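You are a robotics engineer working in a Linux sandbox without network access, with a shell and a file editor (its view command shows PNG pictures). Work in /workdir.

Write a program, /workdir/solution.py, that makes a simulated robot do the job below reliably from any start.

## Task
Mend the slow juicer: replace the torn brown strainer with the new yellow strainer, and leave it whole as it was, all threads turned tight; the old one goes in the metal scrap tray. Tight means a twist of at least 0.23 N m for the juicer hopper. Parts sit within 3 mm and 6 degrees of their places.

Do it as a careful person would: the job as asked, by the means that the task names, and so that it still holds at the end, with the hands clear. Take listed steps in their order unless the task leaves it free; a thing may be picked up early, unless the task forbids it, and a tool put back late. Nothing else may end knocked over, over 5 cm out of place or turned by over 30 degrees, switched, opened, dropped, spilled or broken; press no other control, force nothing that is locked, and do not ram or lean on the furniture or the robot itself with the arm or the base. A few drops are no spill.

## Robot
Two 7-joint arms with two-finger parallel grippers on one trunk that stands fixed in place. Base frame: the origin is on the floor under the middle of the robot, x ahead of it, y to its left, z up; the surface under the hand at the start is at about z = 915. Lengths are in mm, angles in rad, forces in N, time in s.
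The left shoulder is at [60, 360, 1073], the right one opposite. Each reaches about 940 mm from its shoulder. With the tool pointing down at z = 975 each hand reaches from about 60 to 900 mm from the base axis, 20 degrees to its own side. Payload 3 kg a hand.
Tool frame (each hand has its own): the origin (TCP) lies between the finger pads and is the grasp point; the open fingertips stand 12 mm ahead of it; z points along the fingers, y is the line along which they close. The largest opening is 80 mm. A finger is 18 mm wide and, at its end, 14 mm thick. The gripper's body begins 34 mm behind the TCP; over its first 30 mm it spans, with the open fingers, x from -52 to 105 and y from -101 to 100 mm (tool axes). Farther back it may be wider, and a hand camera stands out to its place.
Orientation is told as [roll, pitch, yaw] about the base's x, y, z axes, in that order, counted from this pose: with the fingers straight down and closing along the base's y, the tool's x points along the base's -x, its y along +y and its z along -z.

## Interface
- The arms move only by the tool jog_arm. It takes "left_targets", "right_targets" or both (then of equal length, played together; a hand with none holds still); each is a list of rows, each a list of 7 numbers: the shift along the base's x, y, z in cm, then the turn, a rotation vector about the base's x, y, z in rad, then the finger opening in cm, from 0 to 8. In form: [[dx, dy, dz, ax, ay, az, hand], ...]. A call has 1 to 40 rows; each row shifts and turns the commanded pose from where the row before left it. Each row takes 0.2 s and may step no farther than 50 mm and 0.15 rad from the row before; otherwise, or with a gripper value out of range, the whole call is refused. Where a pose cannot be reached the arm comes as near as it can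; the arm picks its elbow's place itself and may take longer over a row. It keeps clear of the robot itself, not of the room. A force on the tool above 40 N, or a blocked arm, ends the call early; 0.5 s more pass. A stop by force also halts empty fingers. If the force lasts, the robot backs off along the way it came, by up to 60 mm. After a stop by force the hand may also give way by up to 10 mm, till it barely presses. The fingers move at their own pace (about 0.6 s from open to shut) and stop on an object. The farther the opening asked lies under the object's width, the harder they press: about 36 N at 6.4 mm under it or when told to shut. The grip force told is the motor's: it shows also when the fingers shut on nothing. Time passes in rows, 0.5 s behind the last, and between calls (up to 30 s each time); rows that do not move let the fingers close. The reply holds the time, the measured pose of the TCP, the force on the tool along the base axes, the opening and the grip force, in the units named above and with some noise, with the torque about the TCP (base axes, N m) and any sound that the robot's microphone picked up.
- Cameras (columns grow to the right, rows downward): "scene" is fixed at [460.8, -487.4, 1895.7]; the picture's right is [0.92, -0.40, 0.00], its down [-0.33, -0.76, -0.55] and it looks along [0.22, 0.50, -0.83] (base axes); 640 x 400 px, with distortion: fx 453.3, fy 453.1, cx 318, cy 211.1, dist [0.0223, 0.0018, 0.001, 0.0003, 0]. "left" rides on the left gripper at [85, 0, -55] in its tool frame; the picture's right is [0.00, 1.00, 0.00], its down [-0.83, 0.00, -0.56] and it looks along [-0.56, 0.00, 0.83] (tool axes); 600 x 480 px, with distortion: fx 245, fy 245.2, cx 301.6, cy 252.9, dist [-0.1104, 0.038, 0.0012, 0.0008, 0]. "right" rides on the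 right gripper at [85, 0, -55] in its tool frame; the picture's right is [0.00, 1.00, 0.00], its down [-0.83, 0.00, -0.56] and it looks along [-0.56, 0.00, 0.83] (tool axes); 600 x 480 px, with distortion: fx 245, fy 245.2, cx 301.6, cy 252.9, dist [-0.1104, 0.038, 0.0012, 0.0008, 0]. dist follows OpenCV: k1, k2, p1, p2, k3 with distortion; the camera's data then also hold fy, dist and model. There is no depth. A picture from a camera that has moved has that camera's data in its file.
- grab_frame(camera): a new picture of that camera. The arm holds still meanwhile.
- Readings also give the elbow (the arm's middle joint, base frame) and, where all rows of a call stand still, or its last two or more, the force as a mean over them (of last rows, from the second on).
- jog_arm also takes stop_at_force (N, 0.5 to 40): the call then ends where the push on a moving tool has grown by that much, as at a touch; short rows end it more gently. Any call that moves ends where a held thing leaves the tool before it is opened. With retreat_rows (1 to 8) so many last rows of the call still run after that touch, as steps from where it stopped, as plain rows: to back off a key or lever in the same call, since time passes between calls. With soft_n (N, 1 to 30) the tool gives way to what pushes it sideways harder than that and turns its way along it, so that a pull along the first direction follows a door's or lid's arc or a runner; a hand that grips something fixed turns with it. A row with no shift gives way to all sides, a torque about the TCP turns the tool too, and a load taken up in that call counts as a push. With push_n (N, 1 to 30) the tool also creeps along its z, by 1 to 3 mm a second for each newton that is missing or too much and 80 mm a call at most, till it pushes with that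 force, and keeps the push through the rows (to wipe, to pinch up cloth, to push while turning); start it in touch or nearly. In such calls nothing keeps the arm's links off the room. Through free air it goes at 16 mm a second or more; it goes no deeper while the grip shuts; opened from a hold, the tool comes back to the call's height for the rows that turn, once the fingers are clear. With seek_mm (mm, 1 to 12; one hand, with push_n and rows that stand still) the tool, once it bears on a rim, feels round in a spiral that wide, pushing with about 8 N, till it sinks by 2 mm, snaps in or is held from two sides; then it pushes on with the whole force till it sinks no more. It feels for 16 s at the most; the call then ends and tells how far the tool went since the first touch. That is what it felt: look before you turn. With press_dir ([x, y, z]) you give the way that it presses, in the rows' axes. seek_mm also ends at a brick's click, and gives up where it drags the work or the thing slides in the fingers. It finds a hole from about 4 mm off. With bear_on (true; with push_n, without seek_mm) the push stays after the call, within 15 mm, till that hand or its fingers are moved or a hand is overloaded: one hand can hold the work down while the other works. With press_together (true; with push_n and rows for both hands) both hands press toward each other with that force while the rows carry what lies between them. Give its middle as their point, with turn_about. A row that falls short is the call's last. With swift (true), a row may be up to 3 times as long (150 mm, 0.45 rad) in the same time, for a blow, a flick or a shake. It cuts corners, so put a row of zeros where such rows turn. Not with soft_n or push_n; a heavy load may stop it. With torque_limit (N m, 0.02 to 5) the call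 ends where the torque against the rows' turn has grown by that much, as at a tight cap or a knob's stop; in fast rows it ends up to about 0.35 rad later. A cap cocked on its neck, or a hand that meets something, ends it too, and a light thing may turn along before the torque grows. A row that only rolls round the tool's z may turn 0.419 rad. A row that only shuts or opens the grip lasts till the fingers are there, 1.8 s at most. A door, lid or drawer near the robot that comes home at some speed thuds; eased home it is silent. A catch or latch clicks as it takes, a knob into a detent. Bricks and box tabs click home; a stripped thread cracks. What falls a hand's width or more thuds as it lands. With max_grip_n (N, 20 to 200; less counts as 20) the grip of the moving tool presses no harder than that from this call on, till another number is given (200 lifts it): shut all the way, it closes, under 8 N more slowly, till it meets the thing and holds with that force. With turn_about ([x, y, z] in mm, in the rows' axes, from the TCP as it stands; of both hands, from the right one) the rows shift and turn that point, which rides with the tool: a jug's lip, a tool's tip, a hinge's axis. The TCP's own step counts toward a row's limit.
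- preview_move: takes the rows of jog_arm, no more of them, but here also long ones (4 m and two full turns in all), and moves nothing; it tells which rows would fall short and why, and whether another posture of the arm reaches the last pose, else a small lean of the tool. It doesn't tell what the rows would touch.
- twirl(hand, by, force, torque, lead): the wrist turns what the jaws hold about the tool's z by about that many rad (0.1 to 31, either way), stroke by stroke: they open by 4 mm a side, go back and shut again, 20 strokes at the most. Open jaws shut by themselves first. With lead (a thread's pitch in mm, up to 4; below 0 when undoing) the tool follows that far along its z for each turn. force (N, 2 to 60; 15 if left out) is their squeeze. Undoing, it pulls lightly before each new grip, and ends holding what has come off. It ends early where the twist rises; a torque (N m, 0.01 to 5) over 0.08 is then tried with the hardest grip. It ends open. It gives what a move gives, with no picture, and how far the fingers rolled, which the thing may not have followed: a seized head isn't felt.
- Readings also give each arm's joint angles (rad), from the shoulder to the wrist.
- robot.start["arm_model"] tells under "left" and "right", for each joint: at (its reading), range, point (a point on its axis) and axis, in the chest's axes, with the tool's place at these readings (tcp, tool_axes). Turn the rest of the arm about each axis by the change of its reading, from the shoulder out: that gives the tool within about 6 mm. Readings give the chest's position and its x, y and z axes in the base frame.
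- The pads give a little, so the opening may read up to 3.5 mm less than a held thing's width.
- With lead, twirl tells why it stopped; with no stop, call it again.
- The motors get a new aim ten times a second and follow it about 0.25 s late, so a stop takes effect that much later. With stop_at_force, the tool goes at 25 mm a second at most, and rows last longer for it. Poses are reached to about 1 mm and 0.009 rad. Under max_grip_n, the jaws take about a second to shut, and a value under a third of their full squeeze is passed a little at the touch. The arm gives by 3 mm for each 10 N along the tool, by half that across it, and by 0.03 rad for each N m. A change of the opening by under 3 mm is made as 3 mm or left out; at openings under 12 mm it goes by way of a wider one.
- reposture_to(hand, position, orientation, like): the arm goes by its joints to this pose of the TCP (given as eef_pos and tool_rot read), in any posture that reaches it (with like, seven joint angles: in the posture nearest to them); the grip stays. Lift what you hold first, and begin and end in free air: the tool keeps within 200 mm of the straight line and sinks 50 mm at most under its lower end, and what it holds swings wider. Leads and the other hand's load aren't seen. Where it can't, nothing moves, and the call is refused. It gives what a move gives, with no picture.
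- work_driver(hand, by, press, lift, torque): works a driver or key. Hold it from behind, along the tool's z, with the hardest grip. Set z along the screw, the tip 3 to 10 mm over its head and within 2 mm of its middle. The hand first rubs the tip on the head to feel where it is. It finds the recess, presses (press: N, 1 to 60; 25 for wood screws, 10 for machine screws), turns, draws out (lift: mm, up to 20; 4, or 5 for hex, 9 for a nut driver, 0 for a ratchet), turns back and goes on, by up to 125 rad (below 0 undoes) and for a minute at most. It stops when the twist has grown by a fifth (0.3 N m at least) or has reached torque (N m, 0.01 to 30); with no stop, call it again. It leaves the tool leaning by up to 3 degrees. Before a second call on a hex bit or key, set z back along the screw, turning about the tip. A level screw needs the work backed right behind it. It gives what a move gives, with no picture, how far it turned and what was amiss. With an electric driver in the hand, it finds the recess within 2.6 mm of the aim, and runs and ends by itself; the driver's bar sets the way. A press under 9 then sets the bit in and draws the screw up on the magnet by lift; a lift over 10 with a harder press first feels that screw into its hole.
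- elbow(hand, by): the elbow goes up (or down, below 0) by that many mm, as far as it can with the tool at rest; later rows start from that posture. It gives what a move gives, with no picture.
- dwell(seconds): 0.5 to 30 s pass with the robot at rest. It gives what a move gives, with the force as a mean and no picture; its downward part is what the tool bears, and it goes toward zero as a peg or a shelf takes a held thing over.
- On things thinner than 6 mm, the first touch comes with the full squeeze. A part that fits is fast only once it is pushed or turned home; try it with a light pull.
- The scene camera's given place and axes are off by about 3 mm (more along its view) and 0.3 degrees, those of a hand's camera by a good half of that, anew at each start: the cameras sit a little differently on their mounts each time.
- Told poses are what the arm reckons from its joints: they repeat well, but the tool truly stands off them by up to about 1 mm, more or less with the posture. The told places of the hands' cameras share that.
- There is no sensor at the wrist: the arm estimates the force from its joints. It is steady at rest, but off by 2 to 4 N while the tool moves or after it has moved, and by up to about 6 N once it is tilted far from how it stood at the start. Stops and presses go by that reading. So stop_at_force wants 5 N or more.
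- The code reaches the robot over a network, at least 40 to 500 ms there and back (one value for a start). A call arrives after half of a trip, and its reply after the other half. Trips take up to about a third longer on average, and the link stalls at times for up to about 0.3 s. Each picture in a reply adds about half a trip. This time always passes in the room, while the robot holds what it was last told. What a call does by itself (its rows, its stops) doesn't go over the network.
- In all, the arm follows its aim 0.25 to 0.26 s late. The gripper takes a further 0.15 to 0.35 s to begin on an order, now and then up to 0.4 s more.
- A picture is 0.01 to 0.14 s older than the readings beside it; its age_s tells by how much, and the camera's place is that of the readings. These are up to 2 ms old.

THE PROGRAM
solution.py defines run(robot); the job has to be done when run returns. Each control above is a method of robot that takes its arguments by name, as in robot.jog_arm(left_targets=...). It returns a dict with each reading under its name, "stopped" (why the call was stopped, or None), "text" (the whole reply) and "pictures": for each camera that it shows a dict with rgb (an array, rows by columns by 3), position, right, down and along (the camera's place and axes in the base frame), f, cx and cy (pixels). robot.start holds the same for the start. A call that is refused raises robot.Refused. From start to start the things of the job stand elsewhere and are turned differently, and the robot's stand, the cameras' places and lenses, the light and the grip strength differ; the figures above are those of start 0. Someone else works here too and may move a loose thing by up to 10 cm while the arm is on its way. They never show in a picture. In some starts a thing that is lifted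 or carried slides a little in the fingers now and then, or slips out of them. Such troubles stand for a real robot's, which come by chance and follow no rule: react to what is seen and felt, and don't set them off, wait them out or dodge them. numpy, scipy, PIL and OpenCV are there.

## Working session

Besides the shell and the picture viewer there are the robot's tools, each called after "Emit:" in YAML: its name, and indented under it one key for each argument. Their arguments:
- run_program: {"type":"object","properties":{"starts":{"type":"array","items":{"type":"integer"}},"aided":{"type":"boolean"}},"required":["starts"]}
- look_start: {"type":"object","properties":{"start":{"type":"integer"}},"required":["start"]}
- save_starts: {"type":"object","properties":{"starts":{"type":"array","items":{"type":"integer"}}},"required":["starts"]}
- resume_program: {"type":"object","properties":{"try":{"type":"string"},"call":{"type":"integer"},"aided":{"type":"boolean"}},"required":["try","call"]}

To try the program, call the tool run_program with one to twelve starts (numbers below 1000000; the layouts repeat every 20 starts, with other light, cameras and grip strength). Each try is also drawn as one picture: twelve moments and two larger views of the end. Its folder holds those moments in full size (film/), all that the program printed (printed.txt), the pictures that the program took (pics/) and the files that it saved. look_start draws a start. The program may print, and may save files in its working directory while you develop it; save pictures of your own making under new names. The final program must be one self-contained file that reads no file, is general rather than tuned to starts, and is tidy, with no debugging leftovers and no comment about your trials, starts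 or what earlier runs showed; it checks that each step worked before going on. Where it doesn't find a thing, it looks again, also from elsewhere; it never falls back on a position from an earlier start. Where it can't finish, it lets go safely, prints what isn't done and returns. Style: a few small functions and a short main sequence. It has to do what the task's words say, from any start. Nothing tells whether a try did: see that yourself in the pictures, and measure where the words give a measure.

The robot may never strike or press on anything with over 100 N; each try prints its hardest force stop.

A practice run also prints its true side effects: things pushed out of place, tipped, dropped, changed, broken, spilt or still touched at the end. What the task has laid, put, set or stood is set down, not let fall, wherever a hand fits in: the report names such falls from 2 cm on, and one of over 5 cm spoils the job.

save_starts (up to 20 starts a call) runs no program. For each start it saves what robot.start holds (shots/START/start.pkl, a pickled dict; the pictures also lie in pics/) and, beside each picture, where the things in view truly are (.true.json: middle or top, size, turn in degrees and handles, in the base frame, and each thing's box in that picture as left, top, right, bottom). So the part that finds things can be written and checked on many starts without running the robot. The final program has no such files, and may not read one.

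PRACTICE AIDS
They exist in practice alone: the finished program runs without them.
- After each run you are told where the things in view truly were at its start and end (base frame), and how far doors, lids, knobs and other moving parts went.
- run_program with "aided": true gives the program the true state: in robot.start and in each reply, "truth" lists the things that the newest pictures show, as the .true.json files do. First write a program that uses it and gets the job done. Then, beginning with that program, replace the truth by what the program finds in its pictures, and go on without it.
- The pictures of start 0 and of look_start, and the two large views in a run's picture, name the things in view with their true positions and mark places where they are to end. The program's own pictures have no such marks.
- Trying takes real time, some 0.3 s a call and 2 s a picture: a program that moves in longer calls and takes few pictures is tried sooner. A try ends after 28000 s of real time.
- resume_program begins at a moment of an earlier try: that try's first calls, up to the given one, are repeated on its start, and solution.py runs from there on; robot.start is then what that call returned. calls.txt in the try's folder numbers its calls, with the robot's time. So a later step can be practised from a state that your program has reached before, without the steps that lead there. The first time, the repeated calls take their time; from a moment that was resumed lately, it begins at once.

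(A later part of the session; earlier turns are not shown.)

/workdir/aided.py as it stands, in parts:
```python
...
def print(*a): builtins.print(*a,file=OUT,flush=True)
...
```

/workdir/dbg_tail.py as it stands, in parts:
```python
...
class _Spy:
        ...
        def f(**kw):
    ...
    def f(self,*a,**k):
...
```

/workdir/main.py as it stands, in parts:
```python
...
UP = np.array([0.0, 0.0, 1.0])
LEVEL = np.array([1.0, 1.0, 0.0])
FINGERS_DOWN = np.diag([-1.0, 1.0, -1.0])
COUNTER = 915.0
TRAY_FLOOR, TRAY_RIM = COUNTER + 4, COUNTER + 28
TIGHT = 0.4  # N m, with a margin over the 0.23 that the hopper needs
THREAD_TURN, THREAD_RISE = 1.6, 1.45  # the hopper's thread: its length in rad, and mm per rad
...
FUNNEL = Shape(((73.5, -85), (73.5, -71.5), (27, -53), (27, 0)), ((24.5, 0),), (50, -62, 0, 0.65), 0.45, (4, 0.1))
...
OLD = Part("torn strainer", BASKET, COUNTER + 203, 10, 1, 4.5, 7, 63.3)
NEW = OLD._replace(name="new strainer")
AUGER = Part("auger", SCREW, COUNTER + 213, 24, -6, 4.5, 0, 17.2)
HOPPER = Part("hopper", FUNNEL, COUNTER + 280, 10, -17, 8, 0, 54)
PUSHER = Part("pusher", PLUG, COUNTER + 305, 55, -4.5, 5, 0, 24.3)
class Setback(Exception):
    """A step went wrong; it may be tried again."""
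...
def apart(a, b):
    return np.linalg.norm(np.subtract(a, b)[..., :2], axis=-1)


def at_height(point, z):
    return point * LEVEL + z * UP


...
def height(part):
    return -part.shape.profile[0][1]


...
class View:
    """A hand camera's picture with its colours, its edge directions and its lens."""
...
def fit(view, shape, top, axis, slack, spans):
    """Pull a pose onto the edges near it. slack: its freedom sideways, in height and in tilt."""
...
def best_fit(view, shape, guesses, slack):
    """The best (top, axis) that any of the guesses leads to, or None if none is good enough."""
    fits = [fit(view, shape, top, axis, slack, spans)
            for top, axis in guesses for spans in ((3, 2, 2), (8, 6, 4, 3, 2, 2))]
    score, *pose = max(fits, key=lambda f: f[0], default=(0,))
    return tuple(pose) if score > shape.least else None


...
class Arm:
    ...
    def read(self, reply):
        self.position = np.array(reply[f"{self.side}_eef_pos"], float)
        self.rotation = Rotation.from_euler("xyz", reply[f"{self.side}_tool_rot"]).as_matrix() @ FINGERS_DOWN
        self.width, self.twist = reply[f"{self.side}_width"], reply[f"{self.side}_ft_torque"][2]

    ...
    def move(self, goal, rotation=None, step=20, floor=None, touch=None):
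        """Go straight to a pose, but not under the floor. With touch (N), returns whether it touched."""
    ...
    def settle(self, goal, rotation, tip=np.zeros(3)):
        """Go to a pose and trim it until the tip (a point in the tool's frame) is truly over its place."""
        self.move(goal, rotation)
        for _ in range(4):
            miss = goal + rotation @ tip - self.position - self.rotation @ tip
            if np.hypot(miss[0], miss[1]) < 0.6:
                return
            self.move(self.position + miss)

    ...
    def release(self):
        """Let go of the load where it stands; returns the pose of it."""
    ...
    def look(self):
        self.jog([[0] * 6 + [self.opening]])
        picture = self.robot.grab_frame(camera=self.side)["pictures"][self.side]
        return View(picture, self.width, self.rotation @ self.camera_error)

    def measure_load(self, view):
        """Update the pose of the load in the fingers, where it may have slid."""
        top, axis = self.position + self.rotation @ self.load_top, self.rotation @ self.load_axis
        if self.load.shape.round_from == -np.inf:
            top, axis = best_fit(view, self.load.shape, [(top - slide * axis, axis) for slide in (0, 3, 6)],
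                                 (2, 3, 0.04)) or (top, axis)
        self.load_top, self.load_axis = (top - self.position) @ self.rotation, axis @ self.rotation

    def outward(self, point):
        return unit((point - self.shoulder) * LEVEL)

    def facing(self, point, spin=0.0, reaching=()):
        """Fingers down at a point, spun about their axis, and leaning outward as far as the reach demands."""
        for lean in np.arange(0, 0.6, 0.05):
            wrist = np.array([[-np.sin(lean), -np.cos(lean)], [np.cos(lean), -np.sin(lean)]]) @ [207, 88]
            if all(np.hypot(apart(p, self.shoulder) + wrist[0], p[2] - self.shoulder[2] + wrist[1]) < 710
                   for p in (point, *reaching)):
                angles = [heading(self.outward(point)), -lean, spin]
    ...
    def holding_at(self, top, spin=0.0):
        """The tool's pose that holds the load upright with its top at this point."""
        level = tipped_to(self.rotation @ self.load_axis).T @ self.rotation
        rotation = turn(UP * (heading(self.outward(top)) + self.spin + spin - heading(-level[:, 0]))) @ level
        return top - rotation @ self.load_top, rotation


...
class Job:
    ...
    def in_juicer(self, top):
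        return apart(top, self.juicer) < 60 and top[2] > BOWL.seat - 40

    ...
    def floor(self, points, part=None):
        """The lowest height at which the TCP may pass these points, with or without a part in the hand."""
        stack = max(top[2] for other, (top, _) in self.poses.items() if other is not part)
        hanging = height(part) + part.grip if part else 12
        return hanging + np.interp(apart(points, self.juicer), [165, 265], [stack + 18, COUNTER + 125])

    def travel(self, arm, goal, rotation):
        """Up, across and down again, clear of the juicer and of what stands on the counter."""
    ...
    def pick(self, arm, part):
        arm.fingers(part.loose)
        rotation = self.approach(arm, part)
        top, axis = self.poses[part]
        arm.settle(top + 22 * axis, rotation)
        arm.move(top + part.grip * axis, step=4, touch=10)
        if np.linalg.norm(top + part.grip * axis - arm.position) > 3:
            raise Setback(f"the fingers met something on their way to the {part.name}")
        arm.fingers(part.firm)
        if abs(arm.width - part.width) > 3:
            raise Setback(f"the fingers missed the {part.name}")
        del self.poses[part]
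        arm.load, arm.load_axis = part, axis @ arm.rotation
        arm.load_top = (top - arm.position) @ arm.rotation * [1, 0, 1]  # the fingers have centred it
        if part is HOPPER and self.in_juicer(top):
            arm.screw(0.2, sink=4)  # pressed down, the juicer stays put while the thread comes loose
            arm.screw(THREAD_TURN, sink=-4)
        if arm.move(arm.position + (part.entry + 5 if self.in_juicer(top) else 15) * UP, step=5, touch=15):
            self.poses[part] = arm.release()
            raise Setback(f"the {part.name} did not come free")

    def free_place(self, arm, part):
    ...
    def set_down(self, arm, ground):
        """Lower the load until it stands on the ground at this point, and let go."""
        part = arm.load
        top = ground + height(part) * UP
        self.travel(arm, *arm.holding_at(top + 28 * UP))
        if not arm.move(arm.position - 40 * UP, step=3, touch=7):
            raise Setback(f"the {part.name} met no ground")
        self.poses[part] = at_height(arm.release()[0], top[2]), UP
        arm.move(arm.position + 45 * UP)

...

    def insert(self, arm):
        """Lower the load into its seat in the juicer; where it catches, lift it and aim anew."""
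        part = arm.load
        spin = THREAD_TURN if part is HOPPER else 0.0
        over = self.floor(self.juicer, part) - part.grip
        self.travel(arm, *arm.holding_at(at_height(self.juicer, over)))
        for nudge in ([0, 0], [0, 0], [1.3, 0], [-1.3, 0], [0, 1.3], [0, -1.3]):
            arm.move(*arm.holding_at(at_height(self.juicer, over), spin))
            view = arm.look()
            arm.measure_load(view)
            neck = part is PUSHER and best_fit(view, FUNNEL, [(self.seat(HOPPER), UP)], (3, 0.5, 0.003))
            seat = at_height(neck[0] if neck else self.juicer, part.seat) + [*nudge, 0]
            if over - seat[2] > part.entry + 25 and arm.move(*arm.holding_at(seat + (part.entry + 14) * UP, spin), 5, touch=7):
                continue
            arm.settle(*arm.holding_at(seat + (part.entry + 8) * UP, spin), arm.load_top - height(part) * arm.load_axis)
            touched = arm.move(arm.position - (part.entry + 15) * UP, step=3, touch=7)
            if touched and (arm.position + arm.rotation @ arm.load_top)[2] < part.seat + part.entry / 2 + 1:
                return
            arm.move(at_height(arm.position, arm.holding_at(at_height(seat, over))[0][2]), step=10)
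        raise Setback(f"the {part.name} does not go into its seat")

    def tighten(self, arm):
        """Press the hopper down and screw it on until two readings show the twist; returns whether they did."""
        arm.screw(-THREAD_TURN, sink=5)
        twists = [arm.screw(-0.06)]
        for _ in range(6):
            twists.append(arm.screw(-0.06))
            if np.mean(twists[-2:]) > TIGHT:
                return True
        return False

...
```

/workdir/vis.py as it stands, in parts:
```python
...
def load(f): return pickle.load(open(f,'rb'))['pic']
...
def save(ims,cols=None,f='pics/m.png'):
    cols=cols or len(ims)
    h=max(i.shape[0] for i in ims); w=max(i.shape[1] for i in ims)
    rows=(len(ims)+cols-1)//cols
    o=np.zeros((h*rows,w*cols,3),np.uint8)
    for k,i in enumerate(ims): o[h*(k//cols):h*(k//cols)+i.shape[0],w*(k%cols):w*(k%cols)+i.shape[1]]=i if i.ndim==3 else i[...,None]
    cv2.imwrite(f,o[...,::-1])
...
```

View /workdir/runs/021_start26/film.png

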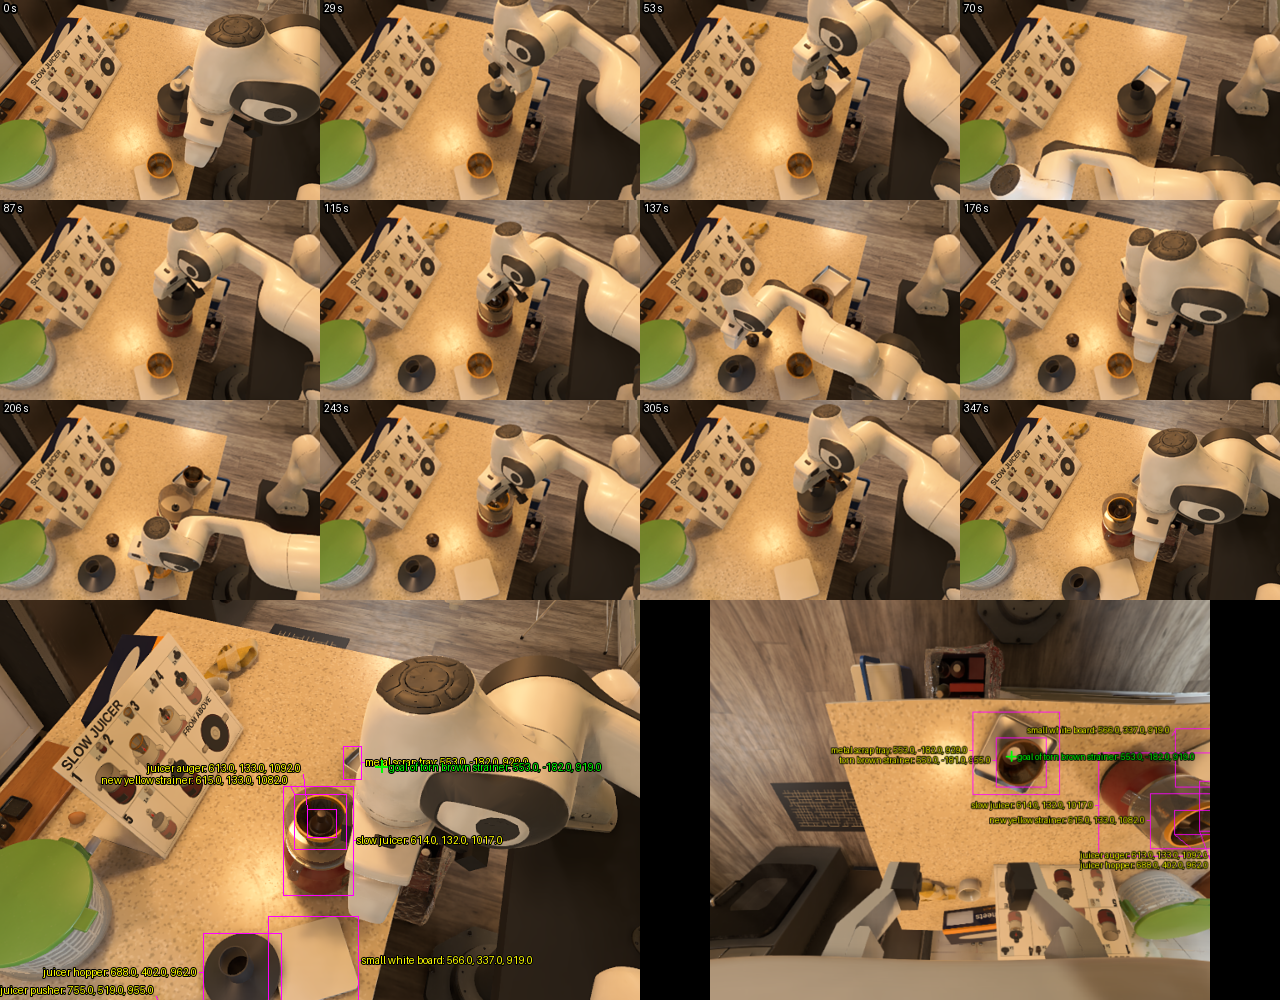

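```bash
cd /workdir; cat > t10.py <<'E'
import pickle,glob,cv2,numpy as np,sys
from main import *
from vis import save
def pics(run):
    out=pickle.load(open(run+'/log.pkl','rb'))
    for e in out: e['pic']['rgb']=cv2.imdecode(e['pic']['png'],1); e['T']={t['name']:t for t in e['truth']}
    return out
def view(e): return View(e['pic'],e['width'],e['R']@e['err'])
H={'juicer hopper':(42.5,54,HOPPER),'juicer pusher':(40,24.3,PUSHER),'juicer auger':(36,17.2,AUGER),'new yellow strainer':(36,63.3,NEW),'torn brown strainer':(36,63.3,OLD)}
if __name__=='__main__':
    for run in sorted(glob.glob('runs/02[1]_*')+glob.glob('runs/017*')):
        o=[]
        for e in pics(run):
            for n,(h,w,p) in H.items():
                if n in e['T'] and abs(e['width']-w)<3.5 and apart(e['T'][n]['centre'],e['p'])<15:
                    o.append('%s:%s %.0f'%(e['name'],n.split()[-1][:3],e['p'][2]-(e['T'][n]['centre'][2]+h)-p.grip))
        print(run[5:],o)
    P=pics('runs/021_start26'); Q=pics('runs/021_start30')
    save([P[22]['pic']['rgb'],Q[22]['pic']['rgb']])
E
python t10.py
```

```text
017_start0 ['13:str -2', '16:str 0', '19:aug 0', '22:hop 0', '25:pus 3']
017_start1 ['13:str 2', '17:str 2', '20:aug -0', '23:hop 0', '26:pus -1']
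017_start12 ['13:str 2', '17:str 2', '20:aug -0', '23:hop 0', '26:pus -1']
017_start7 []
021_start20 ['13:str 1', '16:str 0', '19:aug 0', '24:hop 0', '27:pus -0']
021_start26 ['13:str -1', '16:str 1', '19:aug -0', '22:hop 17', '23:hop 18']
021_start30 ['13:str -0', '16:str 0', '19:aug -0', '22:hop -1', '25:pus -1']
021_start34 ['13:str 2', '16:str -0', '19:aug 0', '22:hop -0', '25:pus -1']
021_start38 ['13:str -1', '16:str -1', '19:aug -0', '22:hop 0', '25:pus -1']
021_start42 ['13:str 1', '17:str 0', '20:aug -0', '23:hop -0', '26:pus 3']
021_start43 ['13:str 0', '16:str -1', '19:aug -1', '22:hop 0', '25:pus -2']
021_start45 ['13:str -2', '16:str -1', '19:aug 2', '22:hop -0', '27:pus -0']
021_start49 ['13:str 0', '17:str -0', '20:aug -0', '23:hop 0', '26:pus 2']
021_start53 ['13:str 1', '17:str 1', '20:aug -0', '23:hop 1', '26:pus 14']
021_start56 ['13:str 1', '17:str 2', '20:aug 1', '23:hop 2', '26:pus -2']
021_start7 ['13:str -2', '16:str -2', '19:aug -0', '22:hop -2', '25:pus -1']
```

View /workdir/pics/m.png

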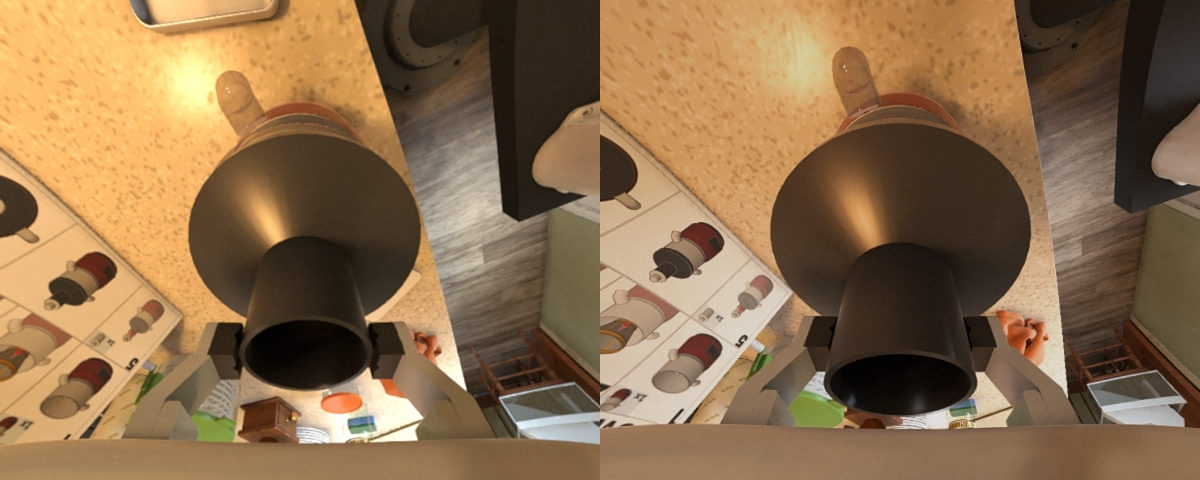

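```bash
cd /workdir; awk '/> pick left pusher/{n++} n>=2' runs/021_start53/out.txt | cut -c1-130 | sed 's/STOP in row.*/STOP/' | sed -n 7,40p; for r in runs/021_*; do echo $r $(grep -E "find_|NOFIT" $r/out.txt | cut -c1-75 | tr '\n' ';') TW $(grep TWIST $r/out.txt | awk '{printf "%s(%s) ",$2,$3}'); done
```

```text
  FIT PLUG 0.56 [778.6 522.6 994.4] [0. 0.] err [ 1.6  0.6 -0.6]
  182 l2 t=338.4 p=[779.1, 522.9, 1017.2] r=[0.0, 0.0, 0.224] F=[-1.4, -0.2, -1.2] Tz=0.18 w=49.8  
  183 l7 t=340.5 p=[778.1, 522.8, 989.0] r=[0.0, 0.001, 0.224] F=[-0.4, 1.1, -1.2] Tz=0.11 w=49.8  
  184 l2 t=342.0 p=[778.1, 522.9, 989.0] r=[0.0, 0.0, 0.224] F=[-0.5, 1.4, -0.9] Tz=0.09 w=24.4  
  185 l4 t=343.6 p=[778.3, 522.5, 1004.8] r=[0.0, 0.0, 0.224] F=[0.1, 0.9, -3.1] Tz=0.08 w=22.4  
> install left
> insert left
  186 l6 t=345.5 p=[777.7, 522.7, 1115.0] r=[0.0, 0.001, 0.225] F=[0.7, -0.7, -2.6] Tz=0.13 w=22.4  
  187 l26 t=351.4 p=[575.0, 85.7, 1288.7] r=[0.0, 0.005, -0.492] F=[0.4, 1.7, -1.7] Tz=0.1 w=22.4  
  188 l1 t=352.4 p=[574.8, 86.5, 1287.6] r=[-0.002, -0.004, -0.49] F=[-0.1, 1.9, -1.3] Tz=0.17 w=22.4  
  189 l1 t=353.3 p=[574.6, 86.6, 1287.5] r=[-0.002, -0.004, -0.492] F=[0.1, 1.6, -1.0] Tz=0.14 w=22.4  
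  PIC 26
  NOFIT PLUG 0.29 [ 574.7   87.4 1286.7] [ 0.  -0.7] err [ 1.7 -0.1  8.7]
  FIT FUNNEL 0.65 [ 573.8   85.2 1195. ] [-0.  0.] err [0.8 0.2 0.5]
  191 l1 t=354.8 p=[573.0, 84.9, 1277.1] r=[-0.004, -0.004, -0.492] F=[1.4, -0.2, -0.7] Tz=0.23 w=22.4  
  192 l1 t=355.7 p=[573.0, 85.6, 1277.9] r=[0.0, 0.004, -0.492] F=[-0.5, -1.3, -1.6] Tz=0.09 w=22.4  
  193 l1 t=356.6 p=[574.3, 85.4, 1277.6] r=[0.0, 0.004, -0.492] F=[-1.4, -0.7, -2.4] Tz=0.12 w=22.4  
  194 l1 t=357.6 p=[573.5, 85.8, 1277.5] r=[0.0, 0.004, -0.492] F=[-0.6, -0.1, -3.2] Tz=0.21 w=22.4  
  195 l24 t=362.2 p=[574.1, 85.0, 1229.8] r=[0.003, -0.002, -0.492] F=[-0.4, 0.6, -0.8] Tz=0.2 w=22.4 STOP
  196 l2 t=363.7 p=[573.4, 85.6, 1229.7] r=[0.003, -0.002, -0.492] F=[-1.1, 1.4, -1.5] Tz=0.09 w=50.4  
  197 l2 t=364.9 p=[574.0, 85.2, 1264.0] r=[0.003, -0.002, -0.492] F=[-0.1, 0.7, -2.6] Tz=0.06 w=50.4  
  198 l1 t=365.8 p=[561.3, 93.1, 1263.7] r=[-0.002, 0.002, -0.494] F=[-0.6, -0.1, -1.8] Tz=0.18 w=50.4  
  199 l1 t=366.8 p=[561.3, 93.2, 1264.1] r=[-0.004, 0.006, -0.494] F=[0.8, 2.2, -2.3] Tz=0.12 w=50.4  
  PIC 27
  FIT PLUG 0.55 [ 574.3   85.9 1219.5] [ 0. -0.] err [ 2.3  0.9 -0.5]
> finish
  201 l12 t=370.4 p=[479.1, 299.1, 1329.6] r=[-0.004, -0.002, 0.002] F=[1.6, -0.5, -2.0] Tz=0.03 w=50.4  
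END
runs/021_start20 > find_again left hopper; TW -0.18(-73.0) -0.07(-73.0) 0.58(-73.0) 0.81(-76.0) 0.54(-80.0)
runs/021_start26 NOFIT FUNNEL 0.42 [ 568.9 73.9 1223.2] [-0.5 -1. ] err [-1.7 -0.3 7.7]; NOFIT FUNNEL 0.36 [ 568.8 71. 1224.8] [0.8 0.5] err [-0.8 -0.4 10.3]; TW -0.12(-86.0) -0.04(-86.0)
runs/021_start30 TW -0.23(-95.0) -0.14(-95.0) 0.18(-98.0) 0.10(-98.0) 0.26(-99.0) 0.35(-102.0) 0.75(-103.0)
runs/021_start34 TW -0.33(-82.0) 0.01(-82.0) 0.43(-82.0) 0.56(-83.0) 0.49(-84.0)
runs/021_start38 TW 0.11(-98.0) 0.11(-98.0) 0.64(-98.0) 0.40(-98.0) 0.73(-98.0)
runs/021_start42 TW -0.20(-95.0) -0.04(-95.0) 0.14(-96.0) 0.26(-96.0) 0.32(-96.0) 0.51(-97.0)
runs/021_start43 TW -0.06(-111.0) 0.10(-111.0) 0.20(-112.0) 0.57(-113.0) 0.50(-114.0)
runs/021_start45 NOFIT PLUG 0.13 [756.2 572.5 995. ] [0. 0.] err [ 22.2 -49.5 -0. ];> find_again left pusher; TW -0.33(-83.0) 0.07(-83.0) 0.47(-84.0) 0.92(-84.0) 1.03(-86.0)
runs/021_start49 TW -0.03(-94.0) 0.08(-94.0) 0.57(-94.0) 0.44(-95.0) 0.93(-95.0)
runs/021_start53 NOFIT PLUG 0.29 [ 574.7 87.4 1286.7] [ 0. -0.7] err [ 1.7 -0.1 8.7]; TW -0.07(-49.0) 0.05(-49.0) 0.45(-49.0) 0.63(-49.0) 0.58(-50.0)
runs/021_start56 TW -0.21(-108.0) -0.06(-108.0) 0.19(-110.0) 0.56(-111.0) 0.70(-114.0)
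runs/021_start7 TW -0.17(-157.0) -0.18(-157.0) 0.56(-157.0) 0.60(-160.0) 0.72(-164.0)
```

```bash
cd /workdir; cat > ed.py <<'E'
s=open('main.py').read()
def rep(a,b,n=1):
    global s
    assert s.count(a)==n,(a,s.count(a))
    s=s.replace(a,b)
def between(a,b,new):
    global s
    i=s.index(a); j=s.index(b,i); s=s[:i]+new+s[j:]
def done(): open('main.py','w').write(s)
E
python - <<'E'
from ed import *
rep("COUNTER = 915.0\n","FINGERTIPS = 12.0  # ahead of the TCP\nCOUNTER = 915.0\n")
between("    def measure_load","    def outward",'''    def measure_load(self, view):
        """Update the pose of the load in the fingers; returns how far down them it has slid."""
        part = self.load
        if part is not AUGER:  # the fingers hide the auger's only round end
            axis = self.rotation @ self.load_axis
            guesses = [(self.position + self.rotation @ self.load_top * LEVEL - z * axis / axis[2], axis)
                       for z in np.arange(part.grip, FINGERTIPS + 1, 3)]
            pose = best_fit(view, part.shape, guesses, (2, 3, 0.04))
            if not pose:
                return np.inf
            self.load_top, self.load_axis = (pose[0] - self.position) @ self.rotation, pose[1] @ self.rotation
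        return self.position[2] - self.load_height() - part.grip

    def load_height(self):
        return (self.position + self.rotation @ self.load_top)[2]

''')
rep("""            guesses = [(self.position + self.rotation @ self.load_top * LEVEL - z * axis / axis[2], axis)
                       for z in np.arange(part.grip, FINGERTIPS + 1, 3)]
""","""            beside = self.rotation @ (self.load_top - (self.load_top @ self.load_axis) * self.load_axis)
            guesses = [(self.position + beside - z * axis, axis) for z in np.arange(part.grip, FINGERTIPS + 1, 3)]
""")
rep("""            miss = goal + rotation @ tip - self.position - self.rotation @ tip
            if np.hypot(miss[0], miss[1]) < 0.6:""","""            miss = (goal + rotation @ tip - self.position - self.rotation @ tip) * LEVEL
            if np.linalg.norm(miss) < 0.6:""")
rep("""        hanging = height(part) + part.grip if part else 12
        return hanging + np.interp(apart(points, self.juicer), [165, 265], [stack + 18, COUNTER + 125])""",
"""        hanging = FINGERTIPS + (height(part) if part else 10)
        return hanging + np.interp(apart(points, self.juicer), [165, 265], [stack + 8, COUNTER + 115])""")
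rep("""        if arm.move(arm.position + (part.entry + 5 if self.in_juicer(top) else 15) * UP, step=5, touch=15):
            self.poses[part] = arm.release()
            raise Setback(f"the {part.name} did not come free")
""","""        start = arm.position
        self.lift(arm, part.entry + 5 if self.in_juicer(top) else 20)
        if arm.measure_load(arm.look()) > 6 or abs(arm.width - part.width) > 1.5:
            arm.move(start, step=3, touch=7)
            arm.release()
            self.poses[part] = top, axis
            raise Setback(f"the {part.name} has slid in the fingers")

    def lift(self, arm, rise):
        part = arm.load
        if arm.move(arm.position + rise * UP, step=5, touch=15):
            self.poses[part] = arm.release()
            raise Setback(f"the {part.name} did not come free")
""")
rep("""        self.travel(arm, *arm.holding_at(top + 28 * UP))
        if not arm.move(arm.position - 40 * UP, step=3, touch=7):""","""        self.travel(arm, *arm.holding_at(top + 36 * UP))
        if not arm.move(arm.position - 48 * UP, step=3, touch=7):""")
between("    def insert","    def tighten",'''    def insert(self, arm):
        """Lower the load into its seat in the juicer; where it catches, lift it and aim anew."""
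        part = arm.load
        spin = THREAD_TURN if part is HOPPER else 0.0
        over = self.floor(self.juicer, part) - part.grip
        deep_enough = part.seat + (part.entry - 4 if part is AUGER else part.entry / 2 + 1)
        self.travel(arm, *arm.holding_at(at_height(self.juicer, over)))
        arm.move(*arm.holding_at(at_height(self.juicer, over), spin))
        for nudge in ([0, 0], [0, 0], [1.3, 0], [-1.3, 0], [0, 1.3], [0, -1.3]):
            view = arm.look()
            if arm.measure_load(view) == np.inf:
                raise Setback(f"the {part.name} sits askew in the fingers")
            neck = part is PUSHER and best_fit(view, FUNNEL, [(self.seat(HOPPER), UP)], (3, 0.5, 0.003))
            seat = at_height(neck[0] if neck else self.juicer, part.seat) + [*nudge, 0]
            ready = arm.holding_at(seat + (part.entry + 8) * UP, spin)
            touched = arm.move(*ready, step=5, touch=7)
            if not touched:
                arm.settle(*ready, arm.load_top - height(part) * arm.load_axis)
                touched = arm.move(arm.position - (part.entry + 15) * UP, step=3, touch=7)
            if arm.load_height() > deep_enough:
                arm.measure_load(arm.look())
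            if touched and arm.load_height() < deep_enough:
                return
            self.lift(arm, over - arm.load_height())
        raise Setback(f"the {part.name} does not go into its seat")

''')
done()
E
cat > t11.py <<'E'
from t10 import *
class R: pass
res={}
for run in sorted(glob.glob('runs/02[1]_*')):
    for e in pics(run):
        for n,(h,w,p) in H.items():
            if p is not AUGER and n in e['T'] and abs(e['width']-w)<3.5 and apart(e['T'][n]['centre'],e['p'])<15:
                a=Arm.__new__(Arm); a.position,a.rotation=e['p'],e['R']; a.load=p; a.load_axis=UP@e['R']; a.load_top=(-p.grip*UP)@e['R']
                s=a.measure_load(view(e)); top=a.position+a.rotation@a.load_top
                sc=fit(view(e),p.shape,top,a.rotation@a.load_axis,(2,3,.04),())[0]
                res.setdefault(n,[]).append('%.1f/%.0f(%.2f)'%(s,e['p'][2]-(e['T'][n]['centre'][2]+h)-p.grip,sc))
for n in res: print(n,*res[n])
E
time python t11.py; grep -h -A1 "w=" runs/021*/out.txt | grep -oE "w=[0-9.]+" | cut -c3- | awk '{printf "%.0f\n",$1*2}' | sort -n | uniq -c | awk '{printf "%s:%s ",$2/2,$1}'
```

```text
torn brown strainer 1.2/1(0.84) -0.2/-1(0.84) -0.2/-0(0.83) 0.7/2(0.85) -0.8/-1(0.84) 0.6/1(0.84) 0.5/0(0.83) -1.5/-2(0.80) -0.1/0(0.84) 1.1/1(0.87) 0.9/1(0.83) -1.4/-2(0.79)
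new yellow strainer -0.2/0(0.88) 1.2/1(0.85) 0.8/0(0.84) -0.4/-0(0.87) -1.1/-1(0.86) 0.3/0(0.85) -1.1/-1(0.86) -1.0/-1(0.86) -0.3/-0(0.87) 0.4/1(0.86) 1.1/2(0.86) -1.3/-2(0.86)
juicer hopper -0.4/0(0.81) 17.0/17(0.79) 18.0/18(0.79) 0.1/-1(0.79) -0.5/-0(0.77) -0.6/0(0.80) -0.2/-0(0.78) -0.2/0(0.81) -0.8/-0(0.78) 0.2/0(0.79) 0.5/1(0.79) 0.9/2(0.76) -1.2/-2(0.74)
juicer pusher 0.0/-0(0.58) -1.3/-1(0.58) -0.7/-1(0.68) -1.0/-1(0.57) 2.6/3(0.58) -1.0/-2(0.62) 0.0/-0(0.72) 3.9/2(0.58) 14.7/14(0.53) -1.2/-2(0.55) -0.4/-1(0.54)
0:1 17:183 17.5:15 22.5:10 23.5:16 24:91 24.5:56 44.5:61 45:400 45.5:53 49.5:45 50:149 50.5:26 53:10 53.5:108 54:148 62:8 62.5:79 63:66 63.5:41 64:20 64.5:12 79.5:24 80:447 
real	0m12.801s
user	0m12.161s
sys	0m0.714s
```

```bash
cd /workdir; sed -i 's/abs(arm.width - part.width) > 1.5/abs(arm.width - part.width) > 1.7/' main.py; cat main.py dbg_tail.py > solution.py; cat > rs.sh <<'E'
#!/bin/bash
for r in runs/$1_*; do echo ${r#runs/} $(grep -E "find_|NOFIT|SETBACK|Trace|stand_up" $r/out.txt | cut -c1-70 | tr '\n' ';') TW $(grep TWIST $r/out.txt | tail -n +3 | awk '{printf "%s ",$2}'); done
E
chmod +x rs.sh
```

```text
(no output)
```

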